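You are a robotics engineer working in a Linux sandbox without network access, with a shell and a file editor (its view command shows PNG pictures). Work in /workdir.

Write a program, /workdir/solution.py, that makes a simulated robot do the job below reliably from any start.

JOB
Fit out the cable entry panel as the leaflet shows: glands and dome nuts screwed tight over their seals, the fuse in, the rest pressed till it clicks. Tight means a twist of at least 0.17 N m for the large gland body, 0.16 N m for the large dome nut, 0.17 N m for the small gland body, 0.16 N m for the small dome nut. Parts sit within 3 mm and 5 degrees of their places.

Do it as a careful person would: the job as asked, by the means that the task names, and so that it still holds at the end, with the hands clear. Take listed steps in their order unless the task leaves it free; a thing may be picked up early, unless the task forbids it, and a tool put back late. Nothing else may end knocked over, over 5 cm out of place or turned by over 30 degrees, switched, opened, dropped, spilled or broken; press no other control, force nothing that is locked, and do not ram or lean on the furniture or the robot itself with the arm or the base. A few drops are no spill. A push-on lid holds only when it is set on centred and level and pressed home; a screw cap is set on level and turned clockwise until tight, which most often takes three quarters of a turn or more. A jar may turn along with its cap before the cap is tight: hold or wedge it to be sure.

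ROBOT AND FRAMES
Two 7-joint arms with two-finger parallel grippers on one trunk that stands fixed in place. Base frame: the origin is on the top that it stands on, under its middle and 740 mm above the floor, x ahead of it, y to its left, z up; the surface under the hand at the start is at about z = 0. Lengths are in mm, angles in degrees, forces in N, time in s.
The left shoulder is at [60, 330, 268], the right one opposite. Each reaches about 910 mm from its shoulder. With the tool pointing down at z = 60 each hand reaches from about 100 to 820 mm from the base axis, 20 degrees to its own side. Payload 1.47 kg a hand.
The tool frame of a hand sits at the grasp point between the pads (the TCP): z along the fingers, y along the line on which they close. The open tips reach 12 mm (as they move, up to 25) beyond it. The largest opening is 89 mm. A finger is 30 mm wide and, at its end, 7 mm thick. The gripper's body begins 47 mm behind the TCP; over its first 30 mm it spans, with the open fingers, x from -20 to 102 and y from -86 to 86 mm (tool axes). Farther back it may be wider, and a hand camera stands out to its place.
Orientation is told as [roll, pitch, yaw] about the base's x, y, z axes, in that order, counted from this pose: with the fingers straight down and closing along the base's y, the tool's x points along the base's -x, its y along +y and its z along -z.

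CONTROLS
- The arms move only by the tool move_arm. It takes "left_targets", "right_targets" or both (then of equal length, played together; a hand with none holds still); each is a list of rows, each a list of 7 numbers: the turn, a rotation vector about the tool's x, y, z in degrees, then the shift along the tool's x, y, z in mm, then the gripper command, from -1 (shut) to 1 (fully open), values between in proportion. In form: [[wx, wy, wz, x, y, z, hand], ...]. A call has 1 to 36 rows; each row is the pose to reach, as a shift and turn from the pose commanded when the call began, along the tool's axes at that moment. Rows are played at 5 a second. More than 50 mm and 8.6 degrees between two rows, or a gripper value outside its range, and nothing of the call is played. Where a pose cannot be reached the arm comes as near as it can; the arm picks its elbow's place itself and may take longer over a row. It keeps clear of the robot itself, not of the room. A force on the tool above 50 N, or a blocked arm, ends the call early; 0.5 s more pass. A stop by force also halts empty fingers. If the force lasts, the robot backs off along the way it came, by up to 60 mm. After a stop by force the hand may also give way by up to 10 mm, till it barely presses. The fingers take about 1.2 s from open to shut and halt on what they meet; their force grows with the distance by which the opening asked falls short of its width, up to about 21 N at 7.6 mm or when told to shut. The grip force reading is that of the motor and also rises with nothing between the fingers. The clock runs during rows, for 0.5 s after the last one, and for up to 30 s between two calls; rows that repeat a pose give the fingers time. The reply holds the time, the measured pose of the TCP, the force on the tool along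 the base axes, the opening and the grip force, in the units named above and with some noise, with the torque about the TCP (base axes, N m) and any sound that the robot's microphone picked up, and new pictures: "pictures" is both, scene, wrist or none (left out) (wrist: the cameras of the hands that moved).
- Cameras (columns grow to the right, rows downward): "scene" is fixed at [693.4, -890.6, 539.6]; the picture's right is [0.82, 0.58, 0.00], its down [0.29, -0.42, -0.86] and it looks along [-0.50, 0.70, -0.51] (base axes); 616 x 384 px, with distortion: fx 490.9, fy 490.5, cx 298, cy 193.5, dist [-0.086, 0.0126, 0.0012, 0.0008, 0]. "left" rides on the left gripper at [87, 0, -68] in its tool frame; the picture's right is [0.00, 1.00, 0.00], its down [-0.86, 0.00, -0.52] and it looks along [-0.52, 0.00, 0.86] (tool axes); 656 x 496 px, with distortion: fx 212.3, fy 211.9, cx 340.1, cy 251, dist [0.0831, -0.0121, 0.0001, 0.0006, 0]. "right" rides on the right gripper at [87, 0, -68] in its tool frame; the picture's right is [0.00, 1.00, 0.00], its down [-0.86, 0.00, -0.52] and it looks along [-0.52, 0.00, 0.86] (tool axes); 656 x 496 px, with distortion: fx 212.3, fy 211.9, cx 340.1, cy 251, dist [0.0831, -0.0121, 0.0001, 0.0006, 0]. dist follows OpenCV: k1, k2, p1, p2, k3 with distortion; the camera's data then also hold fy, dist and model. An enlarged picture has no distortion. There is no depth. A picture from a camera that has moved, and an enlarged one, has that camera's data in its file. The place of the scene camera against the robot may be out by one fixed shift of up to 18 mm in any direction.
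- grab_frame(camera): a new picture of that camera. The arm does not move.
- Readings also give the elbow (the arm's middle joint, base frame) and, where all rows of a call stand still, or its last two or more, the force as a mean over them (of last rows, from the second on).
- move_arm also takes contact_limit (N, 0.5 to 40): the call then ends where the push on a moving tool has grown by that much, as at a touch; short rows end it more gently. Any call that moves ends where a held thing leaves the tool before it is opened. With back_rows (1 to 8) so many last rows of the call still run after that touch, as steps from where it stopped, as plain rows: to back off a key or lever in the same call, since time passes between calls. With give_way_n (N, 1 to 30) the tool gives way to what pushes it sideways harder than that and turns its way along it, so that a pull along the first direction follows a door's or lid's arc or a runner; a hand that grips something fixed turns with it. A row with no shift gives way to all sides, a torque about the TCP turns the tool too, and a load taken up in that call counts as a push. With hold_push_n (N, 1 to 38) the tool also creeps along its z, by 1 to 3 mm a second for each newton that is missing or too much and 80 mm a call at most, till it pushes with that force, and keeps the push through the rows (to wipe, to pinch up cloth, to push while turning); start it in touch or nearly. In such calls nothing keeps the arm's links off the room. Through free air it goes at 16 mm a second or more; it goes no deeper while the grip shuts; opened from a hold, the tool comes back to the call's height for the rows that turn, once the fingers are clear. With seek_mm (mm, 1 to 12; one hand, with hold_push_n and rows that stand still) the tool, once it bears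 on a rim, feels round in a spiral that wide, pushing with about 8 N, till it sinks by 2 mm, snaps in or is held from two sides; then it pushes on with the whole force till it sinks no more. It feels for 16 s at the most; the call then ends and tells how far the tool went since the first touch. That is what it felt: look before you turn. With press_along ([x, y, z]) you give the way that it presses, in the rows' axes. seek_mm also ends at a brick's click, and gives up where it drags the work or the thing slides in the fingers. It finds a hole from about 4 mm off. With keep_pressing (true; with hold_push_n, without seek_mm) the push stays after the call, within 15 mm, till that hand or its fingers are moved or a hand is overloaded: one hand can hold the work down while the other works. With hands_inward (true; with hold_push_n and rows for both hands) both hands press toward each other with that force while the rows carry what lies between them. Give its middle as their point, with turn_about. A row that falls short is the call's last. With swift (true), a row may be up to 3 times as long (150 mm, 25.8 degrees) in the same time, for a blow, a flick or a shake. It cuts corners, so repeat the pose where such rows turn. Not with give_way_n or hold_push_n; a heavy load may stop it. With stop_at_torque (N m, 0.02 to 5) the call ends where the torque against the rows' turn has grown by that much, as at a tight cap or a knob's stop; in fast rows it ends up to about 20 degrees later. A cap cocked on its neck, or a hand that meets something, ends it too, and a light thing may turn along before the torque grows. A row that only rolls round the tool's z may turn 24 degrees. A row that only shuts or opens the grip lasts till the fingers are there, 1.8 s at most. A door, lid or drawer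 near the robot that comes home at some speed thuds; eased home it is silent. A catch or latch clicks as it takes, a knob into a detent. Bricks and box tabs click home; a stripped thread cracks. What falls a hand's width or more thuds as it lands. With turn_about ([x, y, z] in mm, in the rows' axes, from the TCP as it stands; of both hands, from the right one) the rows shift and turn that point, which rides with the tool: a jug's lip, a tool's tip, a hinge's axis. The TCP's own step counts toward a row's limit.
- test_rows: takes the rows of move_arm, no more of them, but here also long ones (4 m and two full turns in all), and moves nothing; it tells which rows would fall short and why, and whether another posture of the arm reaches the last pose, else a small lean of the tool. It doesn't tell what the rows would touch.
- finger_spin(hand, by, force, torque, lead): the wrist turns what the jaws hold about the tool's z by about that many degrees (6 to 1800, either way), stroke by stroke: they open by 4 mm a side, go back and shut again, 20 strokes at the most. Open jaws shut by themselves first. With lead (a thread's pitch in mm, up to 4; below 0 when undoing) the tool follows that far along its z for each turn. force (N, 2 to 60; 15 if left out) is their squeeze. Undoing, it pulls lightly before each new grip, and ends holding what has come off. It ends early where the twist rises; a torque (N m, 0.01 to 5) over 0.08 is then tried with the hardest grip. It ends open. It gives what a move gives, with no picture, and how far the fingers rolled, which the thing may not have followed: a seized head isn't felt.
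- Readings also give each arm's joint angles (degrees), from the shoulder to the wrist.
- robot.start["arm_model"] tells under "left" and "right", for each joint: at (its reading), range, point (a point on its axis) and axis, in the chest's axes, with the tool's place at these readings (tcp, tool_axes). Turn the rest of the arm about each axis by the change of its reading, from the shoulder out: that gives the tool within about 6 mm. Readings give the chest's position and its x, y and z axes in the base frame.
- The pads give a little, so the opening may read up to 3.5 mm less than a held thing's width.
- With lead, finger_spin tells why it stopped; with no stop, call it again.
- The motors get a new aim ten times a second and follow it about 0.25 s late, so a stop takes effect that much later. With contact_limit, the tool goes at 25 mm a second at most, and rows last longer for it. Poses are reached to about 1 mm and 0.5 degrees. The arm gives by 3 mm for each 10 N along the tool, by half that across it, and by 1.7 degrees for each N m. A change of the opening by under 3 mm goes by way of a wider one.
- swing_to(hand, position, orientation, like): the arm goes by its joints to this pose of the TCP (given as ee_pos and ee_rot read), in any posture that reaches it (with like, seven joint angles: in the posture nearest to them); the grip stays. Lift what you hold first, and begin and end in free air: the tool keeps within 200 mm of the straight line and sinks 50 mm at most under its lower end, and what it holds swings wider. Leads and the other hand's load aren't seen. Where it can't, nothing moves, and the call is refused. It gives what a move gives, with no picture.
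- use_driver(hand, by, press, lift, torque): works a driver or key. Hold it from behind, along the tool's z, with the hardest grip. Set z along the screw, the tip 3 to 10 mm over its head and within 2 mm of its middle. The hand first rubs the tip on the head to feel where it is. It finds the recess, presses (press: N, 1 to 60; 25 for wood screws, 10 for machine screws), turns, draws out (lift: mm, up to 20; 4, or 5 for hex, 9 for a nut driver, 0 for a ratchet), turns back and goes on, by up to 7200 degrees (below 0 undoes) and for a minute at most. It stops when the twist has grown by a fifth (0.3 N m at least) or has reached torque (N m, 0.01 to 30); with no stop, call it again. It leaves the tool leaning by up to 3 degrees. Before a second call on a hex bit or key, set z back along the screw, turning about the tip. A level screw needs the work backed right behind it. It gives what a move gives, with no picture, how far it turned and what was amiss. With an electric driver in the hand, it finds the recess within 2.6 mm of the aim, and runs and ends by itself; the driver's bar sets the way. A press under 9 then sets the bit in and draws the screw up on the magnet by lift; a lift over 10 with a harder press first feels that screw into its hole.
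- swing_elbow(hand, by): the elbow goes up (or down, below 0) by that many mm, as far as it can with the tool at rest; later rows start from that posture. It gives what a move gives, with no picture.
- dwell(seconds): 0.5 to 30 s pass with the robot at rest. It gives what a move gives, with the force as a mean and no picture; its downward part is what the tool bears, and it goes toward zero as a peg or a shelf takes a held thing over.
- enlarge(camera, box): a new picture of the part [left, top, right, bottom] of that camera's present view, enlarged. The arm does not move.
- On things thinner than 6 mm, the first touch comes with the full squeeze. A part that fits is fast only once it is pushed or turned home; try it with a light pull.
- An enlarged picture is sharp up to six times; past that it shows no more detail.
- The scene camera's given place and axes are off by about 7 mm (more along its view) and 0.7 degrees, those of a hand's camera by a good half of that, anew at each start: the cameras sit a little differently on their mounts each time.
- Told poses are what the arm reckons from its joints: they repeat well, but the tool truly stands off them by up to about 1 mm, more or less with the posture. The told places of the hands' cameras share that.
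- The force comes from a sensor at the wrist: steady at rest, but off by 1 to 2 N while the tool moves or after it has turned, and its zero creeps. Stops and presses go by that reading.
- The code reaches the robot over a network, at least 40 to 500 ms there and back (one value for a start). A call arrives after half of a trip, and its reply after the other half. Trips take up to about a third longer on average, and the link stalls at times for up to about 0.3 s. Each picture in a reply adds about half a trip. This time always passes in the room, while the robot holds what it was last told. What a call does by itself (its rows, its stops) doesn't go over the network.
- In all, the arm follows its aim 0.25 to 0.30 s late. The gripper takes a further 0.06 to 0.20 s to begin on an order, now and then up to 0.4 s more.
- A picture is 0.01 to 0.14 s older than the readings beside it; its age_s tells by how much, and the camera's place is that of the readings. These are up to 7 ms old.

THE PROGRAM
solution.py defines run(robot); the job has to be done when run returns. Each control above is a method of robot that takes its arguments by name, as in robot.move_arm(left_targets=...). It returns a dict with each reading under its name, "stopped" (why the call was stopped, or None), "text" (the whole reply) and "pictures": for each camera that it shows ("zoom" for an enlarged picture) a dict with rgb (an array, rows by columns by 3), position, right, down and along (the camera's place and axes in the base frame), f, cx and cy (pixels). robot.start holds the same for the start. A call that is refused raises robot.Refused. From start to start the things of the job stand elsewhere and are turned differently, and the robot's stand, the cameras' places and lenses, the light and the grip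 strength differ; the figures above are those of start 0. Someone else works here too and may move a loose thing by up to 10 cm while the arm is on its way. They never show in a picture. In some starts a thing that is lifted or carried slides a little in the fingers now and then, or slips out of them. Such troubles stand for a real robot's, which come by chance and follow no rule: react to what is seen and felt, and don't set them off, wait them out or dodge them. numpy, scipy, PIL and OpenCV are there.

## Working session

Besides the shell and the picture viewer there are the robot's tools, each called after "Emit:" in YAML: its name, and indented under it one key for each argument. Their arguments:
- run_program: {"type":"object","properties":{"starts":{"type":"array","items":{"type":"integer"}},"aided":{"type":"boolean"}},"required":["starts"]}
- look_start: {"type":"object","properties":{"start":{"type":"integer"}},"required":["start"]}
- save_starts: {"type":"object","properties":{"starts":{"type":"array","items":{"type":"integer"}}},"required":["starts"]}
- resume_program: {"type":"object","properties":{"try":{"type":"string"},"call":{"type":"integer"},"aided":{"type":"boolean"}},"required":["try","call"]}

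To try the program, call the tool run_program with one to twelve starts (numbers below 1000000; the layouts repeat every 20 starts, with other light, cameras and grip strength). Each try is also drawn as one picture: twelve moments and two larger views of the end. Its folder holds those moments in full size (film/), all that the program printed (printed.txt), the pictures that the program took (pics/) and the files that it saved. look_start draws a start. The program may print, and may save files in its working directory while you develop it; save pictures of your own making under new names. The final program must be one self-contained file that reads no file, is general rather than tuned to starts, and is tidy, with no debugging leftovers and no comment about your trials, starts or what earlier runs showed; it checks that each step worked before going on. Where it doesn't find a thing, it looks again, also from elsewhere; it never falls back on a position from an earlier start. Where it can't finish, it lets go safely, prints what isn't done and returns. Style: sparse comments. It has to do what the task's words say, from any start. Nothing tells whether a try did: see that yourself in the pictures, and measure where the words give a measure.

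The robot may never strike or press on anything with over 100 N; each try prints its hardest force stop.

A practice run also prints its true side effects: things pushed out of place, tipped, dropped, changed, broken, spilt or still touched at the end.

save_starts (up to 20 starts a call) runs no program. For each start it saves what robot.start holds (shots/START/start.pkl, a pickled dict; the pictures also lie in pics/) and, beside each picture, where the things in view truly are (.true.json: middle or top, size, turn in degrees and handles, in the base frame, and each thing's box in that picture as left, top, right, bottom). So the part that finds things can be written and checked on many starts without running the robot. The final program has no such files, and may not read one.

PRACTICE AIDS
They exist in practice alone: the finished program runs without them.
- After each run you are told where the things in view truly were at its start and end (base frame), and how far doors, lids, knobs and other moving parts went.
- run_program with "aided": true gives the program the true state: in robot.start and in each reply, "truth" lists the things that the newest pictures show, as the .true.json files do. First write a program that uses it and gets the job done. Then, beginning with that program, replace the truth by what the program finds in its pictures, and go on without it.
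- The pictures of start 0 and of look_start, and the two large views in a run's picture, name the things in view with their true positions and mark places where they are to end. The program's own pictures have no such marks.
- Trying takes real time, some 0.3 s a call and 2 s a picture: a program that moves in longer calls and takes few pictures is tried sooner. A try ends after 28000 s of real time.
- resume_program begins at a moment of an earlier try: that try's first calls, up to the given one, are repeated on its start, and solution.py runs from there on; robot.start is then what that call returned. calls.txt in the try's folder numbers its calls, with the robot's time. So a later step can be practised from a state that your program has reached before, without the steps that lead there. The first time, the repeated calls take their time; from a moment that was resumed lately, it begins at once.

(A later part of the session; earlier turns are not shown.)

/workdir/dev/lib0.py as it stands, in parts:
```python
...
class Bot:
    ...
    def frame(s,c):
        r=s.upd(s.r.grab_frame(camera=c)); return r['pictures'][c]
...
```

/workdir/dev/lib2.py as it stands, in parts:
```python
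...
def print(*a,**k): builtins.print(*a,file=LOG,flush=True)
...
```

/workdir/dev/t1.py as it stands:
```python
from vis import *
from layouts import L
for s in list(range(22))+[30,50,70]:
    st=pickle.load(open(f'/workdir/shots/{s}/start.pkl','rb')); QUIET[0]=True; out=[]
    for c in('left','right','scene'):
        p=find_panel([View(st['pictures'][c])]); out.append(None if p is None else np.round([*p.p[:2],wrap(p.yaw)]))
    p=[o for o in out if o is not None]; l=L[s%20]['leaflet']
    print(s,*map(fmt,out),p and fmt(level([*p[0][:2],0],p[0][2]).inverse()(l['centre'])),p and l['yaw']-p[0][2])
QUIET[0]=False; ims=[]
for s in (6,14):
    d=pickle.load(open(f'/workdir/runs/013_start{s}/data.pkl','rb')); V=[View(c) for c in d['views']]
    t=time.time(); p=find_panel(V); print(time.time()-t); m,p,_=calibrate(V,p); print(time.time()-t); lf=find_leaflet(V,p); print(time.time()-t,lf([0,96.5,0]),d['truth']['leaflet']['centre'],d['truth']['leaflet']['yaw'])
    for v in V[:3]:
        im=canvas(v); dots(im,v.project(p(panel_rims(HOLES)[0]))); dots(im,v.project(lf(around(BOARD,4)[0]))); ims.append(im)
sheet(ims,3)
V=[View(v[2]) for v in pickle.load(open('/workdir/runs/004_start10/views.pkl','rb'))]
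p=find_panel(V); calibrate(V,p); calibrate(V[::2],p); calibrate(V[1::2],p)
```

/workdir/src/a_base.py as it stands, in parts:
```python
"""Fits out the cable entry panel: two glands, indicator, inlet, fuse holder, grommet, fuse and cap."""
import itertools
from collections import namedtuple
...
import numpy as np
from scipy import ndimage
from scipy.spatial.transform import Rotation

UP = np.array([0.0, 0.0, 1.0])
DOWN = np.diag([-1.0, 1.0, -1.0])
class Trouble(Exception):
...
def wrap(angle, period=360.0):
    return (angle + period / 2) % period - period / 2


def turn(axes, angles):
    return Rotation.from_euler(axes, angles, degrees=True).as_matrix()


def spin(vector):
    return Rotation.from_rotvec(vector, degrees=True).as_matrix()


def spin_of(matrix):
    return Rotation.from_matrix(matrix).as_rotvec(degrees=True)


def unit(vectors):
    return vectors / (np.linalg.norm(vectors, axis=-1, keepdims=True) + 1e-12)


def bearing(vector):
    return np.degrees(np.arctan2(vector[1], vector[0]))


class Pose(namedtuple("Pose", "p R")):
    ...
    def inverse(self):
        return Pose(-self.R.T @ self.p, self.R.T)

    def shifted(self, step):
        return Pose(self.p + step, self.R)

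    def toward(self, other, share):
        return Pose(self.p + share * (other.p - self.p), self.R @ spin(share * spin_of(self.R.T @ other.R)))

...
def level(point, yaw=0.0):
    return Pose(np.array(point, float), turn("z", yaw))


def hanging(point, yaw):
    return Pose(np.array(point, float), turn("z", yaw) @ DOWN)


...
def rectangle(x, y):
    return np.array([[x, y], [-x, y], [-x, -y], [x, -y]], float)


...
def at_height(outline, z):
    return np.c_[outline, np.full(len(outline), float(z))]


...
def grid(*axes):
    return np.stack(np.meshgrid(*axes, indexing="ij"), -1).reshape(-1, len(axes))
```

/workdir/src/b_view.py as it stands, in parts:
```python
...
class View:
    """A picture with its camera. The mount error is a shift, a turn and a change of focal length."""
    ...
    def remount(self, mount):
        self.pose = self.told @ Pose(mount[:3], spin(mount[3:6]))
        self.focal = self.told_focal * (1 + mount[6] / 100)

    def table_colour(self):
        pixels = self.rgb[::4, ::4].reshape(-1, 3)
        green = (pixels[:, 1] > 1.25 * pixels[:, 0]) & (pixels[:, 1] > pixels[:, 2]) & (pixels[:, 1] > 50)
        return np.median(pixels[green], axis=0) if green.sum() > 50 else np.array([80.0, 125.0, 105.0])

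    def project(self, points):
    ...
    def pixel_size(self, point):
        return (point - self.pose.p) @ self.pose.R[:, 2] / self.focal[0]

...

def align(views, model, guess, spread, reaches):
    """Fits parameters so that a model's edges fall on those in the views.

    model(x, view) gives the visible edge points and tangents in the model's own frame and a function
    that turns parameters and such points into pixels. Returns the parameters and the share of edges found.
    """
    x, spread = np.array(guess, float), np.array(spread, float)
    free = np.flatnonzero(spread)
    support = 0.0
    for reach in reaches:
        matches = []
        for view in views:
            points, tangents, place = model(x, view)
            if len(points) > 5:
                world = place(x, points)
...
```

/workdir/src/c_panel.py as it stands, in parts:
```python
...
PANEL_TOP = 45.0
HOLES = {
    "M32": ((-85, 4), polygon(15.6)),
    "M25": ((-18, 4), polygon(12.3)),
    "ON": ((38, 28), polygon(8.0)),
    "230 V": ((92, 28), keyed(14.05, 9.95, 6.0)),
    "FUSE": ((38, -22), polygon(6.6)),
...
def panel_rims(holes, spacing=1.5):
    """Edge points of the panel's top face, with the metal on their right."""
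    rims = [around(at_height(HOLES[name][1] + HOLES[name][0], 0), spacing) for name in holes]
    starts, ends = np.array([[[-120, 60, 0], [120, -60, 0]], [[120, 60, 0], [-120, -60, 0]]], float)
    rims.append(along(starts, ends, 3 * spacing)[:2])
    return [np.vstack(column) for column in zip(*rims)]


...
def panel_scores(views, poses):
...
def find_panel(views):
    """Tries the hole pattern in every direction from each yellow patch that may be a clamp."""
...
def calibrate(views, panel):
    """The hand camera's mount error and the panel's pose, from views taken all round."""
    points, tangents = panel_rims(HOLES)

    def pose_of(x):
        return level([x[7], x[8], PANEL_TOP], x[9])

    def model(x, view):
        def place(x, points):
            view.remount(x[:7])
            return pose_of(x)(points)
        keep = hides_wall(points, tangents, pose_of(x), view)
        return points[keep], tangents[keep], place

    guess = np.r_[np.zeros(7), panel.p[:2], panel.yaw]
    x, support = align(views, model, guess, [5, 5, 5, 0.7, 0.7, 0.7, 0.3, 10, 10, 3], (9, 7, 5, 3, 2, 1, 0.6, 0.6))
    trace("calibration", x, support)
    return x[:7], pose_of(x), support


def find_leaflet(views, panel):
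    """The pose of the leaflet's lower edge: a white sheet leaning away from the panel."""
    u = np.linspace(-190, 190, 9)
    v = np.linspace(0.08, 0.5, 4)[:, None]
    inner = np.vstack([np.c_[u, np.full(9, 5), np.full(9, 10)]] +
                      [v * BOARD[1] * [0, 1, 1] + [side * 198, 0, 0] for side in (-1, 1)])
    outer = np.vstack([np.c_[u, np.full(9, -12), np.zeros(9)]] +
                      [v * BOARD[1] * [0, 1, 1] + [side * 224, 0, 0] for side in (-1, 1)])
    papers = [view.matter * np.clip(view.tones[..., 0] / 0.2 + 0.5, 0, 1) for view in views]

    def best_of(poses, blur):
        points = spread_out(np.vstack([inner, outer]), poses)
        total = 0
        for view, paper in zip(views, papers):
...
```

View /workdir/v/a.png

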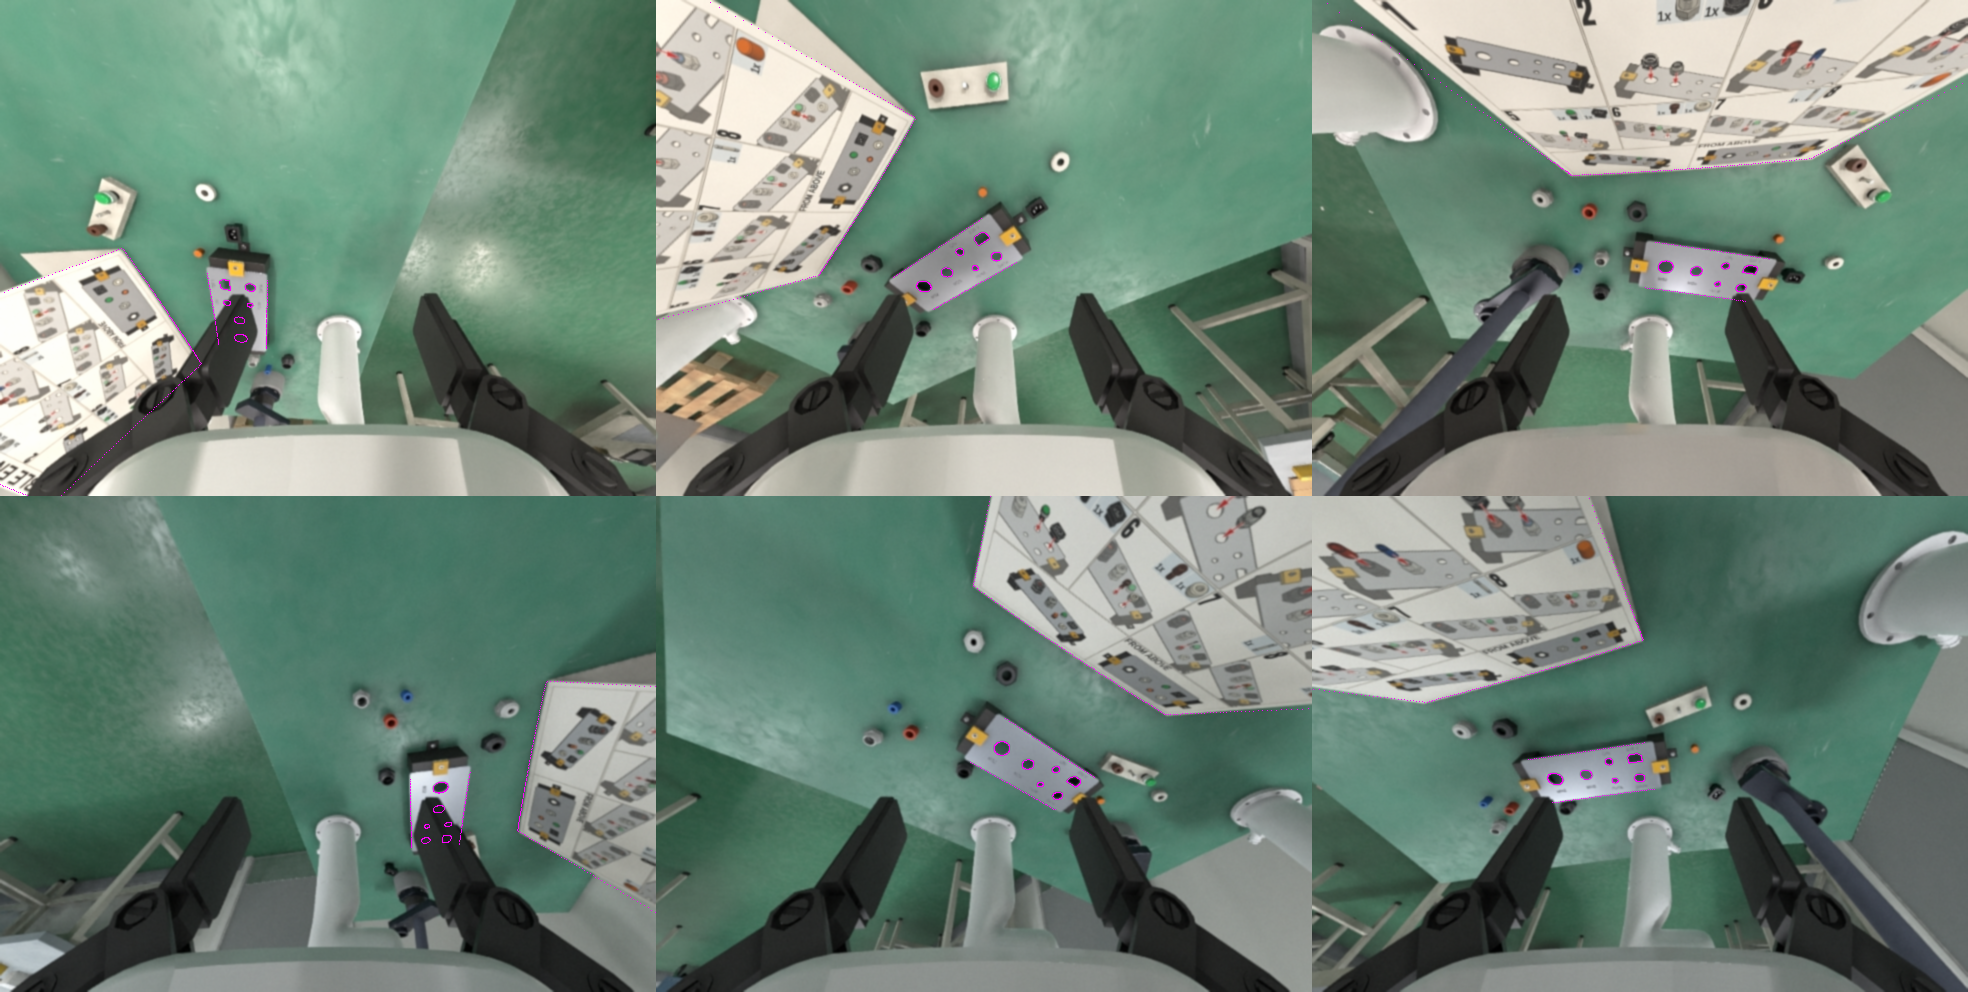

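```bash
cd /workdir
python3 - <<'E'
import re
f='/workdir/src/c_panel.py'; s=open(f).read()
s=s.replace('''    guess = np.r_[np.zeros(7), panel.p[:2], panel.yaw]
    x, support = align(views, model, guess, [5, 5, 5, 0.7, 0.7, 0.7, 0.3, 10, 10, 3], (9, 7, 5, 3, 2, 1, 0.6, 0.6))
''','''    guess = np.r_[np.zeros(7), panel.p[:2], panel.yaw]
    spread = np.array([5, 5, 5, 0.7, 0.7, 0.7, 0.2, 15, 15, 4])
    poses = guess[7:] + grid(np.arange(-22, 23, 2), np.arange(-22, 23, 2), np.arange(-3, 4))
    sightings = []
    for view in views:
        view.remount(guess[:7])
        scores = panel_scores([view], poses)
        if scores.max() > 0.6:
            *place, yaw = poses[scores > scores.max() - 0.03].mean(0)
            sightings.append((view, view.project(level([*place, PANEL_TOP], yaw)(centres))))

    def misses(x):
        pixels = [(view.project(model(x, view)[2](x, centres)) - seen) * view.pixel_size(panel.p)
                  for view, seen in sightings]
        return np.nan_to_num(np.r_[np.ravel(pixels) / 3, (x - guess) / spread])

    start = least_squares(misses, guess, loss="soft_l1", x_scale=spread).x
    x, support = align(views, model, guess, spread, (4, 3, 2, 1, 0.6, 0.6), start)
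''').replace('''    points, tangents = panel_rims(HOLES)

    def pose_of''','''    points, tangents = panel_rims(HOLES)
    centres = at_height([centre for centre, _ in HOLES.values()], 0)

    def pose_of''')
open(f,'w').write(s)
f='/workdir/src/b_view.py'; s=open(f).read()
s=s.replace("def align(views, model, guess, spread, reaches):","def align(views, model, guess, spread, reaches, start=None):").replace("x, spread = np.array(guess, float), np.array(spread, float)","x, spread = np.array(guess if start is None else start, float), np.array(spread, float)")
open(f,'w').write(s)
f='/workdir/src/a_base.py'; s=open(f).read()
s=s.replace("from scipy import ndimage\n","from scipy import ndimage\nfrom scipy.optimize import least_squares\n")
open(f,'w').write(s)
E
cat > src/f_room.py <<'E'


# ---------------------------------------------------------------- clearance

Box = namedtuple("Box", "pose half rounding")


def block(pose, low, high, rounding=0.0):
    low, high = np.array(low, float), np.array(high, float)
    return Box(pose @ level((low + high) / 2), (high - low) / 2, rounding)


def column(pose, radius, height):
    return block(pose, [-radius, -radius, 0], [radius, radius, height], radius)


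def distance(boxes, points):
    """From each point to the nearest box; below 0 inside."""
    nearest = np.full(points.shape[:-1], np.inf)
    for pose, half, rounding in boxes:
        x, y, z = np.moveaxis(np.abs((points - pose.p) @ pose.R) - half + [rounding, rounding, 0], -1, 0)
        side = np.hypot(np.maximum(x, 0), np.maximum(y, 0)) + np.minimum(np.maximum(x, y), 0) - rounding
        gap = np.hypot(np.maximum(side, 0), np.maximum(z, 0)) + np.minimum(np.maximum(side, z), 0)
        nearest = np.minimum(nearest, gap)
    return nearest


def skin(low, high, spacing):
    points = grid(*[np.linspace(a, b, 2 + int((b - a) / spacing)) for a, b in zip(low, high)])
    return points[(np.isclose(points, low) | np.isclose(points, high)).any(1)]


def tip_reach(opening):
    """How far the finger tips stand out beyond the TCP."""
    return np.sqrt(55.0 ** 2 - (opening / 2 - 8.935) ** 2) - 30.04


def finger_blocks(opening):
    """Opposite corners of the boxes that make up both fingers, in tool axes."""
    tip, y = tip_reach(opening), opening / 2
    half = [([-15, y, tip - 18], [15, y + 7.5, tip]), ([-15, y, tip - 48], [15, y + 15, tip - 18]),
            ([-15, y, tip - 100], [15, y + 41, tip - 48])]
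    return half + [([a[0], -b[1], a[2]], [b[0], -a[1], b[2]]) for a, b in half]


HAND_BODY = np.vstack([skin([-38, -60, -170], [38, 60, -70], 26), skin([66, -18, -92], [108, 18, -47], 19),
                       skin([-45, -45, -290], [45, 45, -195], 46)])
TRUNK = [
    column(level([0, 0, 0]), 47, 86),
    block(level([0, 0, 0]), [-118, -31, 80], [78, 31, 106]),
    column(Pose(100 * UP, turn("y", -14)), 22, 700),
    column(level([60, 330, 0]), 66, 330),
    column(level([60, -330, 0]), 66, 330),
]


def hand_points(opening):
    fingers = [skin(low, high, 9 if high[2] > 0 else 16) for low, high in finger_blocks(opening)]
    return np.vstack(fingers + [HAND_BODY])


def fixture_boxes(panel):
    boxes = [block(panel, [-135, -60, -45], [135, 60, 0]), block(panel, [-157, -56, -45], [157, 56, -1]),
             block(panel, [-184, -13, -45], [184, 13, -36])]
    for end in (-1, 1):
        clamp = panel @ level([143 * end, 0, 0])
        boxes += [block(clamp, [-18, -15, 0], [18, 15, 4.5]), column(clamp @ level([4 * end, 0, 0]), 6, 9)]
    return boxes


def leaflet_boxes(leaflet):
    sheet = leaflet @ Pose(np.zeros(3), turn("x", -27))
    return [block(sheet, [-213, -2, 0], [213, 172, 299]), block(leaflet, [-900, 290, 0], [900, 400, 900])]


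def clearances(boxes, poses, points):
    """For each pose of the hand, the least distance of its points from the boxes."""
    cloud = np.stack([pose(points) for pose in poses])
    return distance(boxes, cloud).min(1)
E
cat > src/g_arm.py <<'E'


# ---------------------------------------------------------------- arm

class Arm:
    """One arm, moved in the base frame. It keeps track of the commanded pose, from which rows count."""

    def __init__(self, robot, side):
        self.robot, self.side = robot, side
        self.sign = 1 if side == "left" else -1
        self.shoulder = np.array([60.0, 330.0 * self.sign, 0.0])
        self.sounds = []
        self.read(robot.start)
        self.asked = self.opening
        self.aim, self.fixes = self.pose, 1
        self.lens = View(robot.start["pictures"][side])
        self.seat = self.pose.inverse() @ self.lens.told
        self.mount = np.zeros(7)

    def read(self, reply):
        def reading(name):
            return np.array(reply[f"{self.side}_{name}"], float)
        self.pose = Pose(reading("ee_pos"), turn("xyz", reading("ee_rot")) @ DOWN)
        self.force, self.moment = reading("contact_force"), reading("moment")
        self.opening, self.joints = float(reading("opening")), reading("joint angles")
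        self.stopped = reply["stopped"] or ""
        self.short = "out of reach" in reply["text"]
        for line in reply["text"].splitlines():
            if line.startswith("heard:"):
                self.sounds += re.findall(r"[a-z]+", line[6:])
        keep("reply", self, reply)

    def azimuth(self, point):
        return bearing(point - self.shoulder)

    def twist(self, pose):
        """The hand's turn on the arm: 0 with the camera on the side away from the shoulder."""
        return wrap(pose.yaw - self.azimuth(pose.p) - 180)

    def wound(self):
        wrist = self.sign * self.joints[6]
        return wrist + wrap(self.twist(self.aim) - wrist)

    def posed(self, point, twist):
        return hanging(point, self.azimuth(point) + 180 + twist)

    def rows(self, poses, opening=None):
        grip = np.clip((self.asked if opening is None else opening) / 44.4 - 1, -1, 1)
        rows, last = [], np.zeros(3)
        for pose in poses:
            step = self.aim.inverse() @ pose
            vector = spin_of(step.R)
            last = min((vector + 360 * k * unit(vector) for k in (0, -1, 1)), key=lambda v: np.linalg.norm(v - last))
            rows.append([*map(float, last), *map(float, step.p), float(grip)])
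        return rows

    def reaches(self, poses, opening=None):
        poses = poses[::-1][::len(poses) // 24 + 1][::-1]
        try:
            reply = self.robot.test_rows(**{f"{self.side}_targets": self.rows(poses, opening)})
        except self.robot.Refused:
            return False
        return "fall short" not in reply["text"]

    def play(self, poses, **options):
        self.read(self.robot.move_arm(**{f"{self.side}_targets": self.rows(poses)}, pictures="none", **options))
        self.aim = poses[-1]
        trace("   move", len(poses), options, self)
        if self.stopped or self.short or "hold_push_n" in options:
            self.aim, self.fixes = self.pose, 0
        return not (self.stopped or self.short)

    def line(self, goal, step=45.0, start=None):
        start = self.aim if start is None else start
        angle = np.linalg.norm(spin_of(start.R.T @ goal.R))
        count = int(np.ceil(max(np.linalg.norm(goal.p - start.p) / step, angle / 8, 1e-3)))
        return [start.toward(goal, k / count) for k in range(1, count + 1)]

    def follow(self, poses, **options):
        return all(self.play(poses[k:k + 36], **options) for k in range(0, len(poses), 36))

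    def glide(self, poses):
        """Moves through free air, settles, and corrects the idea of the commanded pose by the reading."""
        if not self.follow(poses + poses[-1:]):
            return False
        self.fixes = min(self.fixes + 1, 6)
        self.aim = self.aim.toward(self.pose, 1 / self.fixes)
        return True

    def go(self, goal, step=45.0):
        for _ in range(3):
            if self.glide(self.line(goal, step)):
                return True
            if "left the tool" not in self.stopped:
                break
        return False

    def jaws(self, opening):
        self.asked = opening
        self.play([self.aim])

    def roll(self, angle, lead=0.0, rate=23.0, rest=0, **options):
        """Turns the hand clockwise, as seen from above, sinking by lead mm a turn."""
        shares = np.linspace(0, 1, int(np.ceil(abs(angle) / rate)) + 1)[1:]
        poses = [self.aim @ level(lead * angle / 360 * share * UP, angle * share) for share in shares]
        return self.play(poses + poses[-1:] * rest, **options)

    def picture(self):
        picture = self.robot.grab_frame(camera=self.side)["pictures"][self.side]
        keep("picture", self, picture)
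        return View(picture, self.mount, self.lens.table)

    def close_up(self, points):
        """An enlarged picture that takes in these points."""
        self.lens.told = self.pose @ self.seat
        self.lens.remount(self.mount)
        pixels = np.clip(np.nan_to_num(self.lens.project(points)), 0, self.lens.size - 1)
        half = np.clip((pixels.max(0) - pixels.min(0)) / 2, [55, 42], self.lens.size / 2)
        middle = np.clip((pixels.max(0) + pixels.min(0)) / 2, half, self.lens.size - half)
        box = [float(value) for value in np.r_[middle - half, middle + half]]
        picture = self.robot.enlarge(camera=self.side, box=box)["pictures"]["zoom"]
        keep("picture", self, picture)
        return View(picture, self.mount, self.lens.table)
E
sed -i 's/^import itertools$/import re/' src/a_base.py
cat > src/h_cell.py <<'E'


# ---------------------------------------------------------------- the work place

MAX_TWIST = 165.0
SURVEY = [(430, -10, 0), (430, -55, 0), (430, -90, 0), (430, 35, 0)]


class Cell:
    """The working arm with what it knows of its surroundings."""

    def __init__(self, robot):
        self.robot = robot
        self.arm = self.panel = self.leaflet = None
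        self.things = {}

    def boxes(self, without=()):
        boxes = TRUNK + fixture_boxes(self.panel) + leaflet_boxes(self.leaflet)
        return boxes + [box for name, box in self.things.items() if name not in without]

    def routes(self, goal):
        """Ways to a hanging pose, lowest first: up, across straight or in an arc, and down."""
        arm = self.arm
        start, twists = arm.aim, (arm.wound(), arm.twist(goal))
        radii = [np.linalg.norm((pose.p - arm.shoulder)[:2]) for pose in (start, goal)]
        azimuths = [arm.azimuth(pose.p) for pose in (start, goal)]
        lowest = max(start.p[2], goal.p[2])
        shares = np.linspace(0, 1, 200)
        for z in [lowest] + [z for z in (125, 150, 190, 250, 330) if z > lowest + 10]:
            straight = at_height((start.p + shares[:, None] * (goal.p - start.p))[:, :2], z)
            angles = np.radians(np.interp(shares, [0, 1], azimuths))
            ways = [straight]
            for pull in (0, 70, 140):
                radius = np.interp(shares, [0, 1], radii) - pull * np.sin(np.pi * shares)
                ways.append(arm.shoulder + at_height(radius[:, None] * np.c_[np.cos(angles), np.sin(angles)], z))
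            for way in ways:
                if np.linalg.norm((way - arm.shoulder)[:, :2], axis=1).min() < min(*radii, 230) - 15:
                    continue
                twist = np.interp(shares, [0, 1], twists)
                yaws = np.degrees(np.arctan2(*(way - arm.shoulder).T[1::-1])) + twist
                cost = np.maximum(np.linalg.norm(np.diff(way, axis=0), axis=1) / 45, np.abs(np.diff(yaws)) / 8)
                cost = np.r_[0, np.cumsum(cost + 1e-6)]
                marks = np.interp(np.linspace(0, cost[-1], int(cost[-1]) + 2), cost, shares)
                across = [arm.posed(np.array([np.interp(mark, shares, axis) for axis in way.T]),
                                    np.interp(mark, shares, twist)) for mark in marks]
                up = arm.line(across[0]) if z > start.p[2] + 3 else []
                down = arm.line(goal, start=across[-1]) if z > goal.p[2] + 0.01 else []
                yield up, across[1:], down

    def travel(self, goal, load=None, without=()):
        """Takes the first clear way to the goal. False if there is none or the arm was stopped on it."""
        arm, boxes = self.arm, self.boxes(without)
        points = hand_points(arm.opening) if load is None else np.vstack([hand_points(arm.opening), load])
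        margin = min(12.0, 0.8 * clearances(boxes, [arm.aim, goal], points).min())
        for up, across, down in self.routes(goal):
            poses = up + across + down
            between = [a.toward(b, 0.5) for a, b in zip([arm.aim] + poses, poses)]
            if clearances(boxes, poses + between, points).min() >= min(margin, margin * 1.5) and arm.reaches(poses):
                trace("  travel", goal.p, arm.twist(goal), "at", across[0].p[2])
                return arm.glide(poses)
        trace("  no way to", goal.p, arm.twist(goal))
        return False

    def overhead(self, radius, azimuth, twist):
        """Swings high above everything to a survey pose and takes a picture."""
        arm = self.arm
        arm.go(Pose(np.r_[arm.aim.p[:2], max(arm.aim.p[2], 340.0)], arm.aim.R))
        goal = arm.posed(arm.shoulder + level([0, 0, 340], arm.sign * azimuth)([radius, 0, 0]), twist)
        for up, across, down in self.routes(goal):
            if arm.reaches(up + across + down):
                arm.glide(up + across + down)
                break
        return arm.picture()

    def choose_arm(self):
        """Takes the arm nearer to the panel and lifts the other out of the way."""
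        arms = [Arm(self.robot, side) for side in ("left", "right")]
        panel = find_panel([View(picture) for picture in self.robot.start["pictures"].values()])
        for arm in arms:
            arm.go(Pose(np.r_[arm.aim.p[:2], 380.0], arm.aim.R))
        for twist in (0, 90, -90):
            if panel is None:
                for arm in arms:
                    arm.roll(arm.wound() - twist, rest=1)
                scene = View(self.robot.grab_frame(camera="scene")["pictures"]["scene"])
                panel = find_panel([arm.picture() for arm in arms] + [scene])
        if panel is None:
            raise Trouble("the panel was not found")
        self.arm, idle = sorted(arms, key=lambda arm: np.linalg.norm(panel.p - arm.shoulder))
        outward = unit((idle.aim.p - idle.shoulder) * [1, 1, 0])
        idle.go(Pose(idle.shoulder + 340 * outward + 570 * UP, idle.aim.R))

    def get_bearings(self):
        """Finds panel and leaflet and calibrates the hand camera on the panel's holes."""
        arm = self.arm
        arm.jaws(88.8)
        views = [self.overhead(*pose) for pose in SURVEY]
        arm.lens.table = np.median([view.table_colour() for view in views], axis=0)
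        for view in views:
            view.table = arm.lens.table
        for extra in ((360, -30, 90), (360, -30, -90), None):
            self.panel = find_panel(views)
            if self.panel is not None:
                arm.mount, self.panel, support = calibrate(views, self.panel)
                self.leaflet = find_leaflet(views, self.panel)
                if self.leaflet is not None and support > 0.4:
                    break
            if extra is None:
                raise Trouble("the panel and the leaflet could not be made out")
            views.append(self.overhead(*extra))
        corners = self.panel(at_height(rectangle(118, 68), 0))
        for z in (135, 170):
            near = []
            for twist in (-135, -45, 45, 135):
                goal = arm.posed(self.panel.p, twist)
                if self.travel(arm.posed(np.r_[goal([-50, 0, 0])[:2], z], twist)):
                    near.append(arm.close_up(corners))
            arm.mount, self.panel, support = calibrate(views + near, self.panel)
            if len(near) > 2 and support > 0.6:
                for view in views:
                    view.remount(arm.mount)
                return views
        raise Trouble("the hand camera could not be calibrated")
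E
cat > dev/hooks.py <<'E'


# ---- dev hooks
import pickle, builtins, time
LOG=open('log.txt','w'); DEV={'t':0,'truth':{},'n':0,'data':[]}
def fmt(x):
    if isinstance(x,Arm):
        a=x; ex=[l[:80] for l in DEV.get('text','').split('\n') if not l.startswith(('left_','right_','t:','chest','left joints','right joints','stopped','stops so'))]
        return f"p{fmt(a.pose.p)} e{fmt(a.pose.p-a.aim.p)} yaw{a.pose.yaw%360:.1f} F{fmt(a.force)} M{a.moment[2]:.2f} o{a.opening} q7 {a.joints[6]} {a.stopped[:75]} {ex or ''}"
    if isinstance(x,Pose): return f"<{fmt(x.p)} y{wrap(x.yaw):.1f} t{min(x.tilt,180-x.tilt):.1f}>"
    if isinstance(x,(np.ndarray,np.floating,float)): return str(np.round(np.asarray(x,float),2).tolist()).replace(', ',',')
    if isinstance(x,(list,tuple)): return '['+','.join(fmt(v) for v in x)+']'
    if isinstance(x,dict): return '{'+','.join(f'{k}:{fmt(v)}' for k,v in x.items())+'}' if x else ''
    return str(x)
def trace(*a): builtins.print(f"{DEV['t']:.0f}",*map(fmt,a),file=LOG,flush=True)
def keep(kind,*a):
    if kind=='reply':
        r=a[1]; DEV['t']=r['t']; DEV['text']=r['text']
        for t in r.get('truth') or []: DEV['truth'][t['name']]=t
    if kind=='picture':
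        DEV['n']+=1; DEV['last']=a[1]; DEV['arm']=a[0]
    if kind=='case':
        pickle.dump(dict(zip(('tag','name','extra'),a),picture=DEV['last'],mount=DEV['arm'].mount,table=DEV['arm'].lens.table,hand=tuple(DEV['arm'].pose),opening=DEV['arm'].opening,truth=DEV['truth'].get(a[1]),t=DEV['t']),open('cases.pkl','ab'))
class Spy:
    def __init__(s,r): s.r=r; s.start=r.start; s.Refused=r.Refused
    def __getattr__(s,n):
        f=getattr(s.r,n)
        def g(**k):
            r=f(**k)
            for t in r.get('truth') or []: DEV['truth'][t['name']]=t
            if n=='test_rows' and 'fall short' in r['text']: trace('   test:',r['text'][:150])
            return r
        return g
E
cat > dev/x_data.py <<'E'
def run(robot):
    robot=Spy(robot); c=Cell(robot); c.choose_arm(); views=c.get_bearings(); arm=c.arm
    T=dict(DEV['truth'])
    pickle.dump(dict(mount=arm.mount,panel=tuple(c.panel),leaflet=tuple(c.leaflet),truth=T,side=arm.side,table=arm.lens.table),open('setup.pkl','wb'))
    for n,t in T.items():
        P=level([*t['centre'][:2],0],t['yaw'])
        if n=='parts block': c.things[n]=block(P,[-60,-20,0],[60,20,16])
        elif n!='leaflet': c.things[n]=column(P,t['size'][0]/2+(5 if n=='mains inlet' else 0),t['foot_top_z'][1])
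    todo=[n for n in T if n not in('leaflet','parts block')]
    while todo:
        n=min(todo,key=lambda n:np.linalg.norm(T[n]['centre']-arm.aim.p)); todo.remove(n); t=DEV['truth'][n]
        P=np.array([*t['centre'][:2],0.]); foot,top=t['foot_top_z']; w=t['size'][1]+12; arm.jaws(w+6)
        opts=[]
        for tw in range(-165,166,15):
            g=arm.posed(P+(foot+3+tip_reach(w) if foot==0 else 24+tip_reach(w))*UP,tw)
            cl=clearances(c.boxes([n]),[g,g.shifted(40*UP),g.shifted(90*UP)],hand_points(w)).min()
            opts.append((min(cl,7)-abs(tw-arm.wound())/100,cl,tw))
        _,cl,tw=max(opts); trace('PART',n,P,'twist',tw,'clear',cl,'best',max(o[1] for o in opts))
        g=arm.posed(P+(top+14+tip_reach(w))*UP,tw)
        box=P+grid([-30,30],[-30,30],[foot,top])
        for off,z in ((87,120),(87,170),(45,130),(45,200)):
            q=Pose(np.r_[g([-off,0,0])[:2],z],g.R)
            if abs(arm.twist(q)-tw)<60 and clearances(c.boxes(),[q],hand_points(w+6))[0]>12 and c.travel(q):
                arm.close_up(box); keep('case','high',n,None); break
        if clearances(c.boxes(),[g],hand_points(w+6))[0]>4 and c.travel(g):
            arm.close_up(P+grid([-25,25],[-25,25],[foot,top])); keep('case','low',n,None)
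    c.overhead(330,-45,0)
E
cat > dev/build.sh <<'E'
#!/bin/bash
# build.sh [experiment.py]
cd /workdir; cat src/[a-y]_*.py dev/hooks.py ${1:-src/z_run.py} > solution.py; python3 -c "import ast;ast.parse(open('solution.py').read())"
E
chmod +x dev/build.sh; dev/build.sh dev/x_data.py; cd dev; python3 t1.py | tail -12
```

```text
leaflet [367.72,-6.03,-31.76] 0.7200000286102295 0.66
0.5365190505981445 [418.50821245  76.02443909   0.        ] [421.0, 75.0, 133.0] -32.0
panel [283.26,209.93,-136.0] 1.0
0.11516833305358887
calibration [3.12,-2.51,-0.33,0.35,0.4,-0.36,0.01,291.81,203.38,-134.89] 0.79
0.2797708511352539
leaflet [483.43,99.84,-128.8] 0.7900000214576721 0.7
0.47191929817199707 [558.63613026  39.37026773   0.        ] [558.0, 39.0, 133.0] -129.0
panel [292.78,123.96,-137.0] 1.0
calibration [3.8,-4.85,-4.46,-0.15,0.06,-0.12,-0.04,292.05,133.81,-134.98] 0.85
calibration [4.57,-5.37,-4.69,-0.25,-0.19,-0.03,0.04,292.02,133.99,-135.15] 0.88
calibration [3.91,-4.53,-4.12,-0.06,0.07,-0.12,-0.0,292.18,133.63,-134.98] 0.91
```

Emit:
run_program:
  starts: [6,15]
  aided: true

```text
start 6: the program ran to its end; ended at 115 s after 117 calls; force stops 0; side effects: none; picture: runs/016_start6/film.png
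truly, at the start (base frame, mm): red gland seal middle [175.0, 38.0, 11.0], turned -77.0 degrees; blue gland seal middle [54.0, -48.0, 11.0], turned -14.0 degrees; fuse middle [601.0, -195.0, 20.0], turned -74.0 degrees; large gland body middle [53.0, -131.0, 16.0], turned -31.0 degrees; large dome nut middle [249.0, -17.0, 11.0], turned 5.0 degrees; small gland body middle [121.0, -57.0, 16.0], turned -37.0 degrees; small dome nut middle [120.0, 106.0, 11.0], turned -2.0 degrees; mains inlet middle [446.0, -345.0, 14.0], turned -42.0 degrees; green indicator middle [612.0, -234.0, 22.0], turned -74.0 degrees; white grommet middle [530.0, -364.0, 9.0], turned -28.0 degrees; fuse holder middle [590.0, -157.0, 20.0], turned -74.0 degrees; fuse cap middle [455.0, -239.0, 7.0], turned -18.0 degrees; parts block middle [601.0, -195.0, 8.0], turned -74.0 degrees; leaflet middle [421.0, 75.0, 133.0], turned -32.0 degrees
truly, at the end (base frame, mm): red gland seal middle [175.0, 38.0, 11.0], turned -77.0 degrees; blue gland seal middle [54.0, -48.0, 11.0], turned -14.0 degrees; fuse middle [601.0, -195.0, 20.0], turned -74.0 degrees; large gland body middle [53.0, -131.0, 16.0], turned -31.0 degrees; large dome nut middle [249.0, -17.0, 11.0], turned 5.0 degrees; small gland body middle [121.0, -57.0, 16.0], turned -37.0 degrees; small dome nut middle [120.0, 106.0, 11.0], turned -2.0 degrees; mains inlet middle [446.0, -345.0, 14.0], turned -42.0 degrees; green indicator middle [612.0, -234.0, 22.0], turned -74.0 degrees; white grommet middle [530.0, -364.0, 9.0], turned -28.0 degrees; fuse holder middle [590.0, -157.0, 20.0], turned -74.0 degrees; fuse cap middle [455.0, -239.0, 7.0], turned -18.0 degrees; leaflet middle [421.0, 75.0, 133.0], turned -32.0 degrees

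start 15: the program ran to its end; ended at 120 s after 129 calls; force stops 0; side effects: none; picture: runs/016_start15/film.png
truly, at the start (base frame, mm): red gland seal middle [479.0, 306.0, 11.0], turned -164.0 degrees; blue gland seal middle [604.0, 311.0, 11.0], turned -106.0 degrees; large gland body middle [405.0, 458.0, 16.0], turned -152.0 degrees; large dome nut middle [542.0, 270.0, 11.0], turned -138.0 degrees; small gland body middle [475.0, 406.0, 16.0], turned -129.0 degrees; small dome nut middle [566.0, 447.0, 11.0], turned -93.0 degrees; mains inlet middle [309.0, 46.0, 14.0], turned -69.0 degrees; green indicator middle [206.0, -93.0, 22.0], turned -163.0 degrees; white grommet middle [103.0, 83.0, 9.0], turned -165.0 degrees; fuse holder middle [283.0, -70.0, 20.0], turned -163.0 degrees; leaflet middle [580.0, 55.0, 133.0], turned -139.0 degrees; parts block middle [244.0, -81.0, 8.0], turned -163.0 degrees
truly, at the end (base frame, mm): red gland seal middle [479.0, 306.0, 11.0], turned -164.0 degrees; blue gland seal middle [604.0, 311.0, 11.0], turned -106.0 degrees; fuse middle [244.0, -81.0, 20.0], turned -163.0 degrees; large gland body middle [405.0, 458.0, 16.0], turned -152.0 degrees; large dome nut middle [542.0, 270.0, 11.0], turned -138.0 degrees; small gland body middle [475.0, 406.0, 16.0], turned -129.0 degrees; small dome nut middle [566.0, 447.0, 11.0], turned -93.0 degrees; mains inlet middle [309.0, 46.0, 14.0], turned -69.0 degrees; green indicator middle [206.0, -93.0, 22.0], turned -163.0 degrees; white grommet middle [103.0, 83.0, 9.0], turned -165.0 degrees; fuse holder middle [283.0, -70.0, 20.0], turned -163.0 degrees; fuse cap middle [137.0, -23.0, 7.0], turned -147.0 degrees; parts block middle [244.0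, -81.0, 8.0], turned -163.0 degrees; leaflet middle [580.0, 55.0, 133.0], turned -139.0 degrees
```

```bash
cd /workdir; for s in 6 15; do grep -v "   move" runs/016_start$s/log.txt | cut -c1-170; tail -5 runs/016_start$s/printed.txt; done
```

```text
0 panel [265.64,-171.77,-44.0] 0.97
14    test: right hand would fall short: row 8, 9 (row 8: the arm would meet the other arm; short by 28.0 mm and 4.0 degrees; no clear posture reaches the last po
14    test: right hand would fall short: row 8, 9 (row 8: the arm would meet the other arm; short by 36.0 mm and 5.0 degrees; no clear posture reaches the last po
14    test: right hand would fall short: row 8, 9 (row 8: the arm would meet the other arm; short by 26.0 mm and 3.0 degrees; no clear posture reaches the last po
14    test: right hand would fall short: row 9, 10 (row 9: the arm would meet the other arm; short by 24.0 mm and 2.0 degrees; no clear posture reaches the last p
21    test: right hand would fall short: row 5, 6, 7, 8, 9, 10, 11, 12, 13, 14, 15, 16, 17, 18, 19 (row 5: the arm would meet the other arm; short by 6.0 mm and 1
25 panel [290.68,-198.76,-45.0] 1.0
25 calibration [0.84,0.43,-4.15,-0.27,0.37,0.04,-0.03,288.94,-201.54,-44.84] 0.81
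25 leaflet [367.76,-4.09,-31.73] 0.7 0.69
25   travel [302.47,-153.41,135.0] -135.0 at 339.9
30   travel [240.81,-188.01,135.0] -45.0 at 135.0
34   travel [275.41,-249.67,135.0] 45.0 at 135.0
37   travel [337.08,-215.07,135.0] 135.0 at 135.0
41 calibration [2.0,-1.37,-6.44,-0.41,0.39,0.29,0.13,290.36,-202.71,-45.04] 0.83
43 PART fuse cap [455.0,-239.0,0.0] twist 45 clear 7.13 best 16.35
43   travel [408.86,-312.76,120.0] 55.14 at 135.0
47   travel [455.0,-239.0,52.73] 45.0 at 119.93
50 PART mains inlet [446.0,-345.0,0.0] twist -15 clear 8.33 best 14.85
50   travel [362.9,-319.24,120.0] -19.26 at 120.0
53   travel [446.0,-345.0,64.84] -15.0 at 119.98
57 PART white grommet [530.0,-364.0,0.0] twist -15 clear 48.5 best 48.5
57   travel [447.81,-335.48,120.0] -18.33 at 120.0
58   travel [530.0,-364.0,54.62] -15.0 at 120.08
62 PART green indicator [612.0,-234.0,0.0] twist 0 clear 8.0 best 8.0
62   travel [526.29,-248.91,120.0] 0.0 at 120.0
64   travel [612.0,-234.0,78.37] 0.0 at 120.05
67 PART fuse [601.0,-195.0,0.0] twist -60 clear 8.0 best 8.0
67   travel [540.55,-132.43,120.0] -68.34 at 120.0
70   travel [601.0,-195.0,74.96] -60.0 at 120.02
73 PART fuse holder [590.0,-157.0,0.0] twist -60 clear 8.0 best 8.0
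73   travel [525.27,-98.87,170.0] -68.34 at 170.0
75   travel [590.0,-157.0,73.5] -60.0 at 170.03
79 PART large dome nut [249.0,-17.0,0.0] twist -135 clear 12.01 best 23.05
79   travel [228.14,67.46,120.0] -143.2 at 120.0
82   travel [249.0,-17.0,57.71] -135.0 at 119.98
86 PART red gland seal [175.0,38.0,0.0] twist -135 clear 27.16 best 32.18
86   travel [134.63,115.07,120.0] -142.83 at 120.0
88   travel [175.0,38.0,60.12] -135.0 at 119.97
91 PART small dome nut [120.0,106.0,0.0] twist -135 clear 19.12 best 31.42
91   travel [67.44,175.33,120.0] -141.99 at 120.0
95   travel [120.0,106.0,58.62] -135.0 at 119.98
98 PART small gland body [121.0,-57.0,0.0] twist -135 clear 12.51 best 14.88
98   travel [74.38,16.45,170.0] -145.22 at 170.0
100   travel [121.0,-57.0,68.62] -135.0 at 170.05
104 PART blue gland seal [54.0,-48.0,0.0] twist -150 clear -8.38 best -8.38
105 PART large gland body [53.0,-131.0,0.0] twist -135 clear 26.58 best 28.32
105   travel [20.08,-100.32,130.0] -142.84 at 130.0
107   travel [53.0,-131.0,67.71] -135.0 at 130.03
0 panel None 0.55
7 panel [293.0,202.34,-135.0] 1.0
15    test: left hand would fall short: row 8, 9 (row 8: the arm would meet the other arm; short by 15.0 mm and 2.0 degrees; no clear posture reaches the last pos
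15    test: left hand would fall short: row 8, 9 (row 8: the arm would meet the other arm; short by 16.0 mm and 2.0 degrees; no clear posture reaches the last pos
15    test: left hand would fall short: row 8, 9 (row 8: the arm would meet the other arm; short by 16.0 mm and 2.0 degrees; no clear posture reaches the last pos
15    test: left hand would fall short: row 9, 10 (row 9: the arm would meet the other arm; short by 18.0 mm and 1.0 degrees; no clear posture reaches the last po
22    test: left hand would fall short: row 4, 5, 6, 7, 8, 9, 10, 11, 12, 13, 14, 15, 16, 17, 18, 19, 20, 21 (row 4: the arm would meet the other arm; short by 28
22    test: left hand would fall short: row 4, 5, 6, 7, 8, 9, 10, 11, 12, 13, 14, 15, 16, 17, 18, 19 (row 4: the arm would meet the other arm; short by 31.0 mm an
27 panel [287.07,204.67,-136.0] 1.0
27 calibration [1.34,-0.84,-5.03,-0.01,-0.12,-0.32,-0.03,290.06,203.42,-135.3] 0.77
27 leaflet [515.24,126.36,-139.46] 0.76 0.72
27   travel [338.08,217.35,135.0] -135.0 at 339.83
34   travel [276.13,251.44,135.0] -45.0 at 135.0
38   travel [242.04,189.49,135.0] 45.0 at 135.0
41   travel [303.99,155.4,135.0] 135.0 at 135.02
44 calibration [-2.98,-1.68,-7.76,0.0,0.16,-0.68,0.1,291.6,204.47,-134.82] 0.8
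46 PART mains inlet [309.0,46.0,0.0] twist 135 clear 10.16 best 28.84
46   travel [303.3,-40.81,120.0] 142.97 at 134.95
49   travel [309.0,46.0,64.84] 135.0 at 119.92
52 PART fuse holder [283.0,-70.0,0.0] twist 135 clear 7.3 best 8.0
52   travel [259.22,-153.69,120.0] 141.75 at 120.0
54   travel [283.0,-70.0,73.5] 135.0 at 119.88
58 PART fuse [244.0,-81.0,0.0] twist 105 clear 8.0 best 8.0
58   travel [176.5,-135.89,120.0] 115.08 at 120.0
60   travel [244.0,-81.0,74.96] 105.0 at 119.98
63 PART green indicator [206.0,-93.0,0.0] twist 105 clear 8.0 best 8.0
63   travel [133.91,-141.7,120.0] 115.14 at 120.0
65   travel [206.0,-93.0,78.37] 105.0 at 119.93
68 PART fuse cap [137.0,-23.0,0.0] twist 90 clear 9.09 best 20.6
68   travel [52.0,-41.54,170.0] 103.54 at 170.0
70   travel [137.0,-23.0,52.73] 90.0 at 170.08
74 PART white grommet [103.0,83.0,0.0] twist 120 clear 18.76 best 18.76
74   travel [36.23,27.22,170.0] 134.36 at 170.0
76   travel [103.0,83.0,54.62] 120.0 at 170.02
80 PART red gland seal [479.0,306.0,0.0] twist 120 clear 7.0 best 20.47
80   travel [518.12,228.29,120.0] 129.24 at 120.0
84   travel [479.0,306.0,60.12] 120.0 at 119.97
87 PART large dome nut [542.0,270.0,0.0] twist 120 clear 24.6 best 30.86
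87   travel [575.86,189.86,120.0] 128.1 at 120.0
90   travel [542.0,270.0,57.71] 120.0 at 119.85
93 PART blue gland seal [604.0,311.0,0.0] twist 120 clear 22.49 best 38.02
93   travel [644.84,234.18,120.0] 127.3 at 120.0
95   travel [604.0,311.0,60.62] 120.0 at 119.98
98 PART small dome nut [566.0,447.0,0.0] twist 120 clear 27.75 best 68.32
98   travel [625.36,383.39,120.0] 127.62 at 120.0
100   travel [566.0,447.0,58.62] 120.0 at 120.03
103 PART small gland body [475.0,406.0,0.0] twist 120 clear 35.35 best 39.67
103   travel [531.36,339.72,120.0] 129.2 at 120.0
105   travel [475.0,406.0,68.62] 120.0 at 120.12
108 PART large gland body [405.0,458.0,0.0] twist 120 clear 44.95 best 50.46
108   travel [471.99,402.49,120.0] 130.38 at 120.0
110   travel [405.0,458.0,67.71] 120.0 at 120.1
```

```bash
cd /workdir; python3 - <<'E'
f='/workdir/src/h_cell.py'; s=open(f).read()
s=s.replace("""        idle.go(Pose(idle.shoulder + 340 * outward + 570 * UP, idle.aim.R))
""","""        idle.go(Pose(idle.shoulder + 330 * outward + 780 * UP, spin(90 * np.cross(outward, UP)) @ idle.aim.R))
""")
open(f,'w').write(s)
E
dev/build.sh dev/x_data.py
```

```text
(no output)
```

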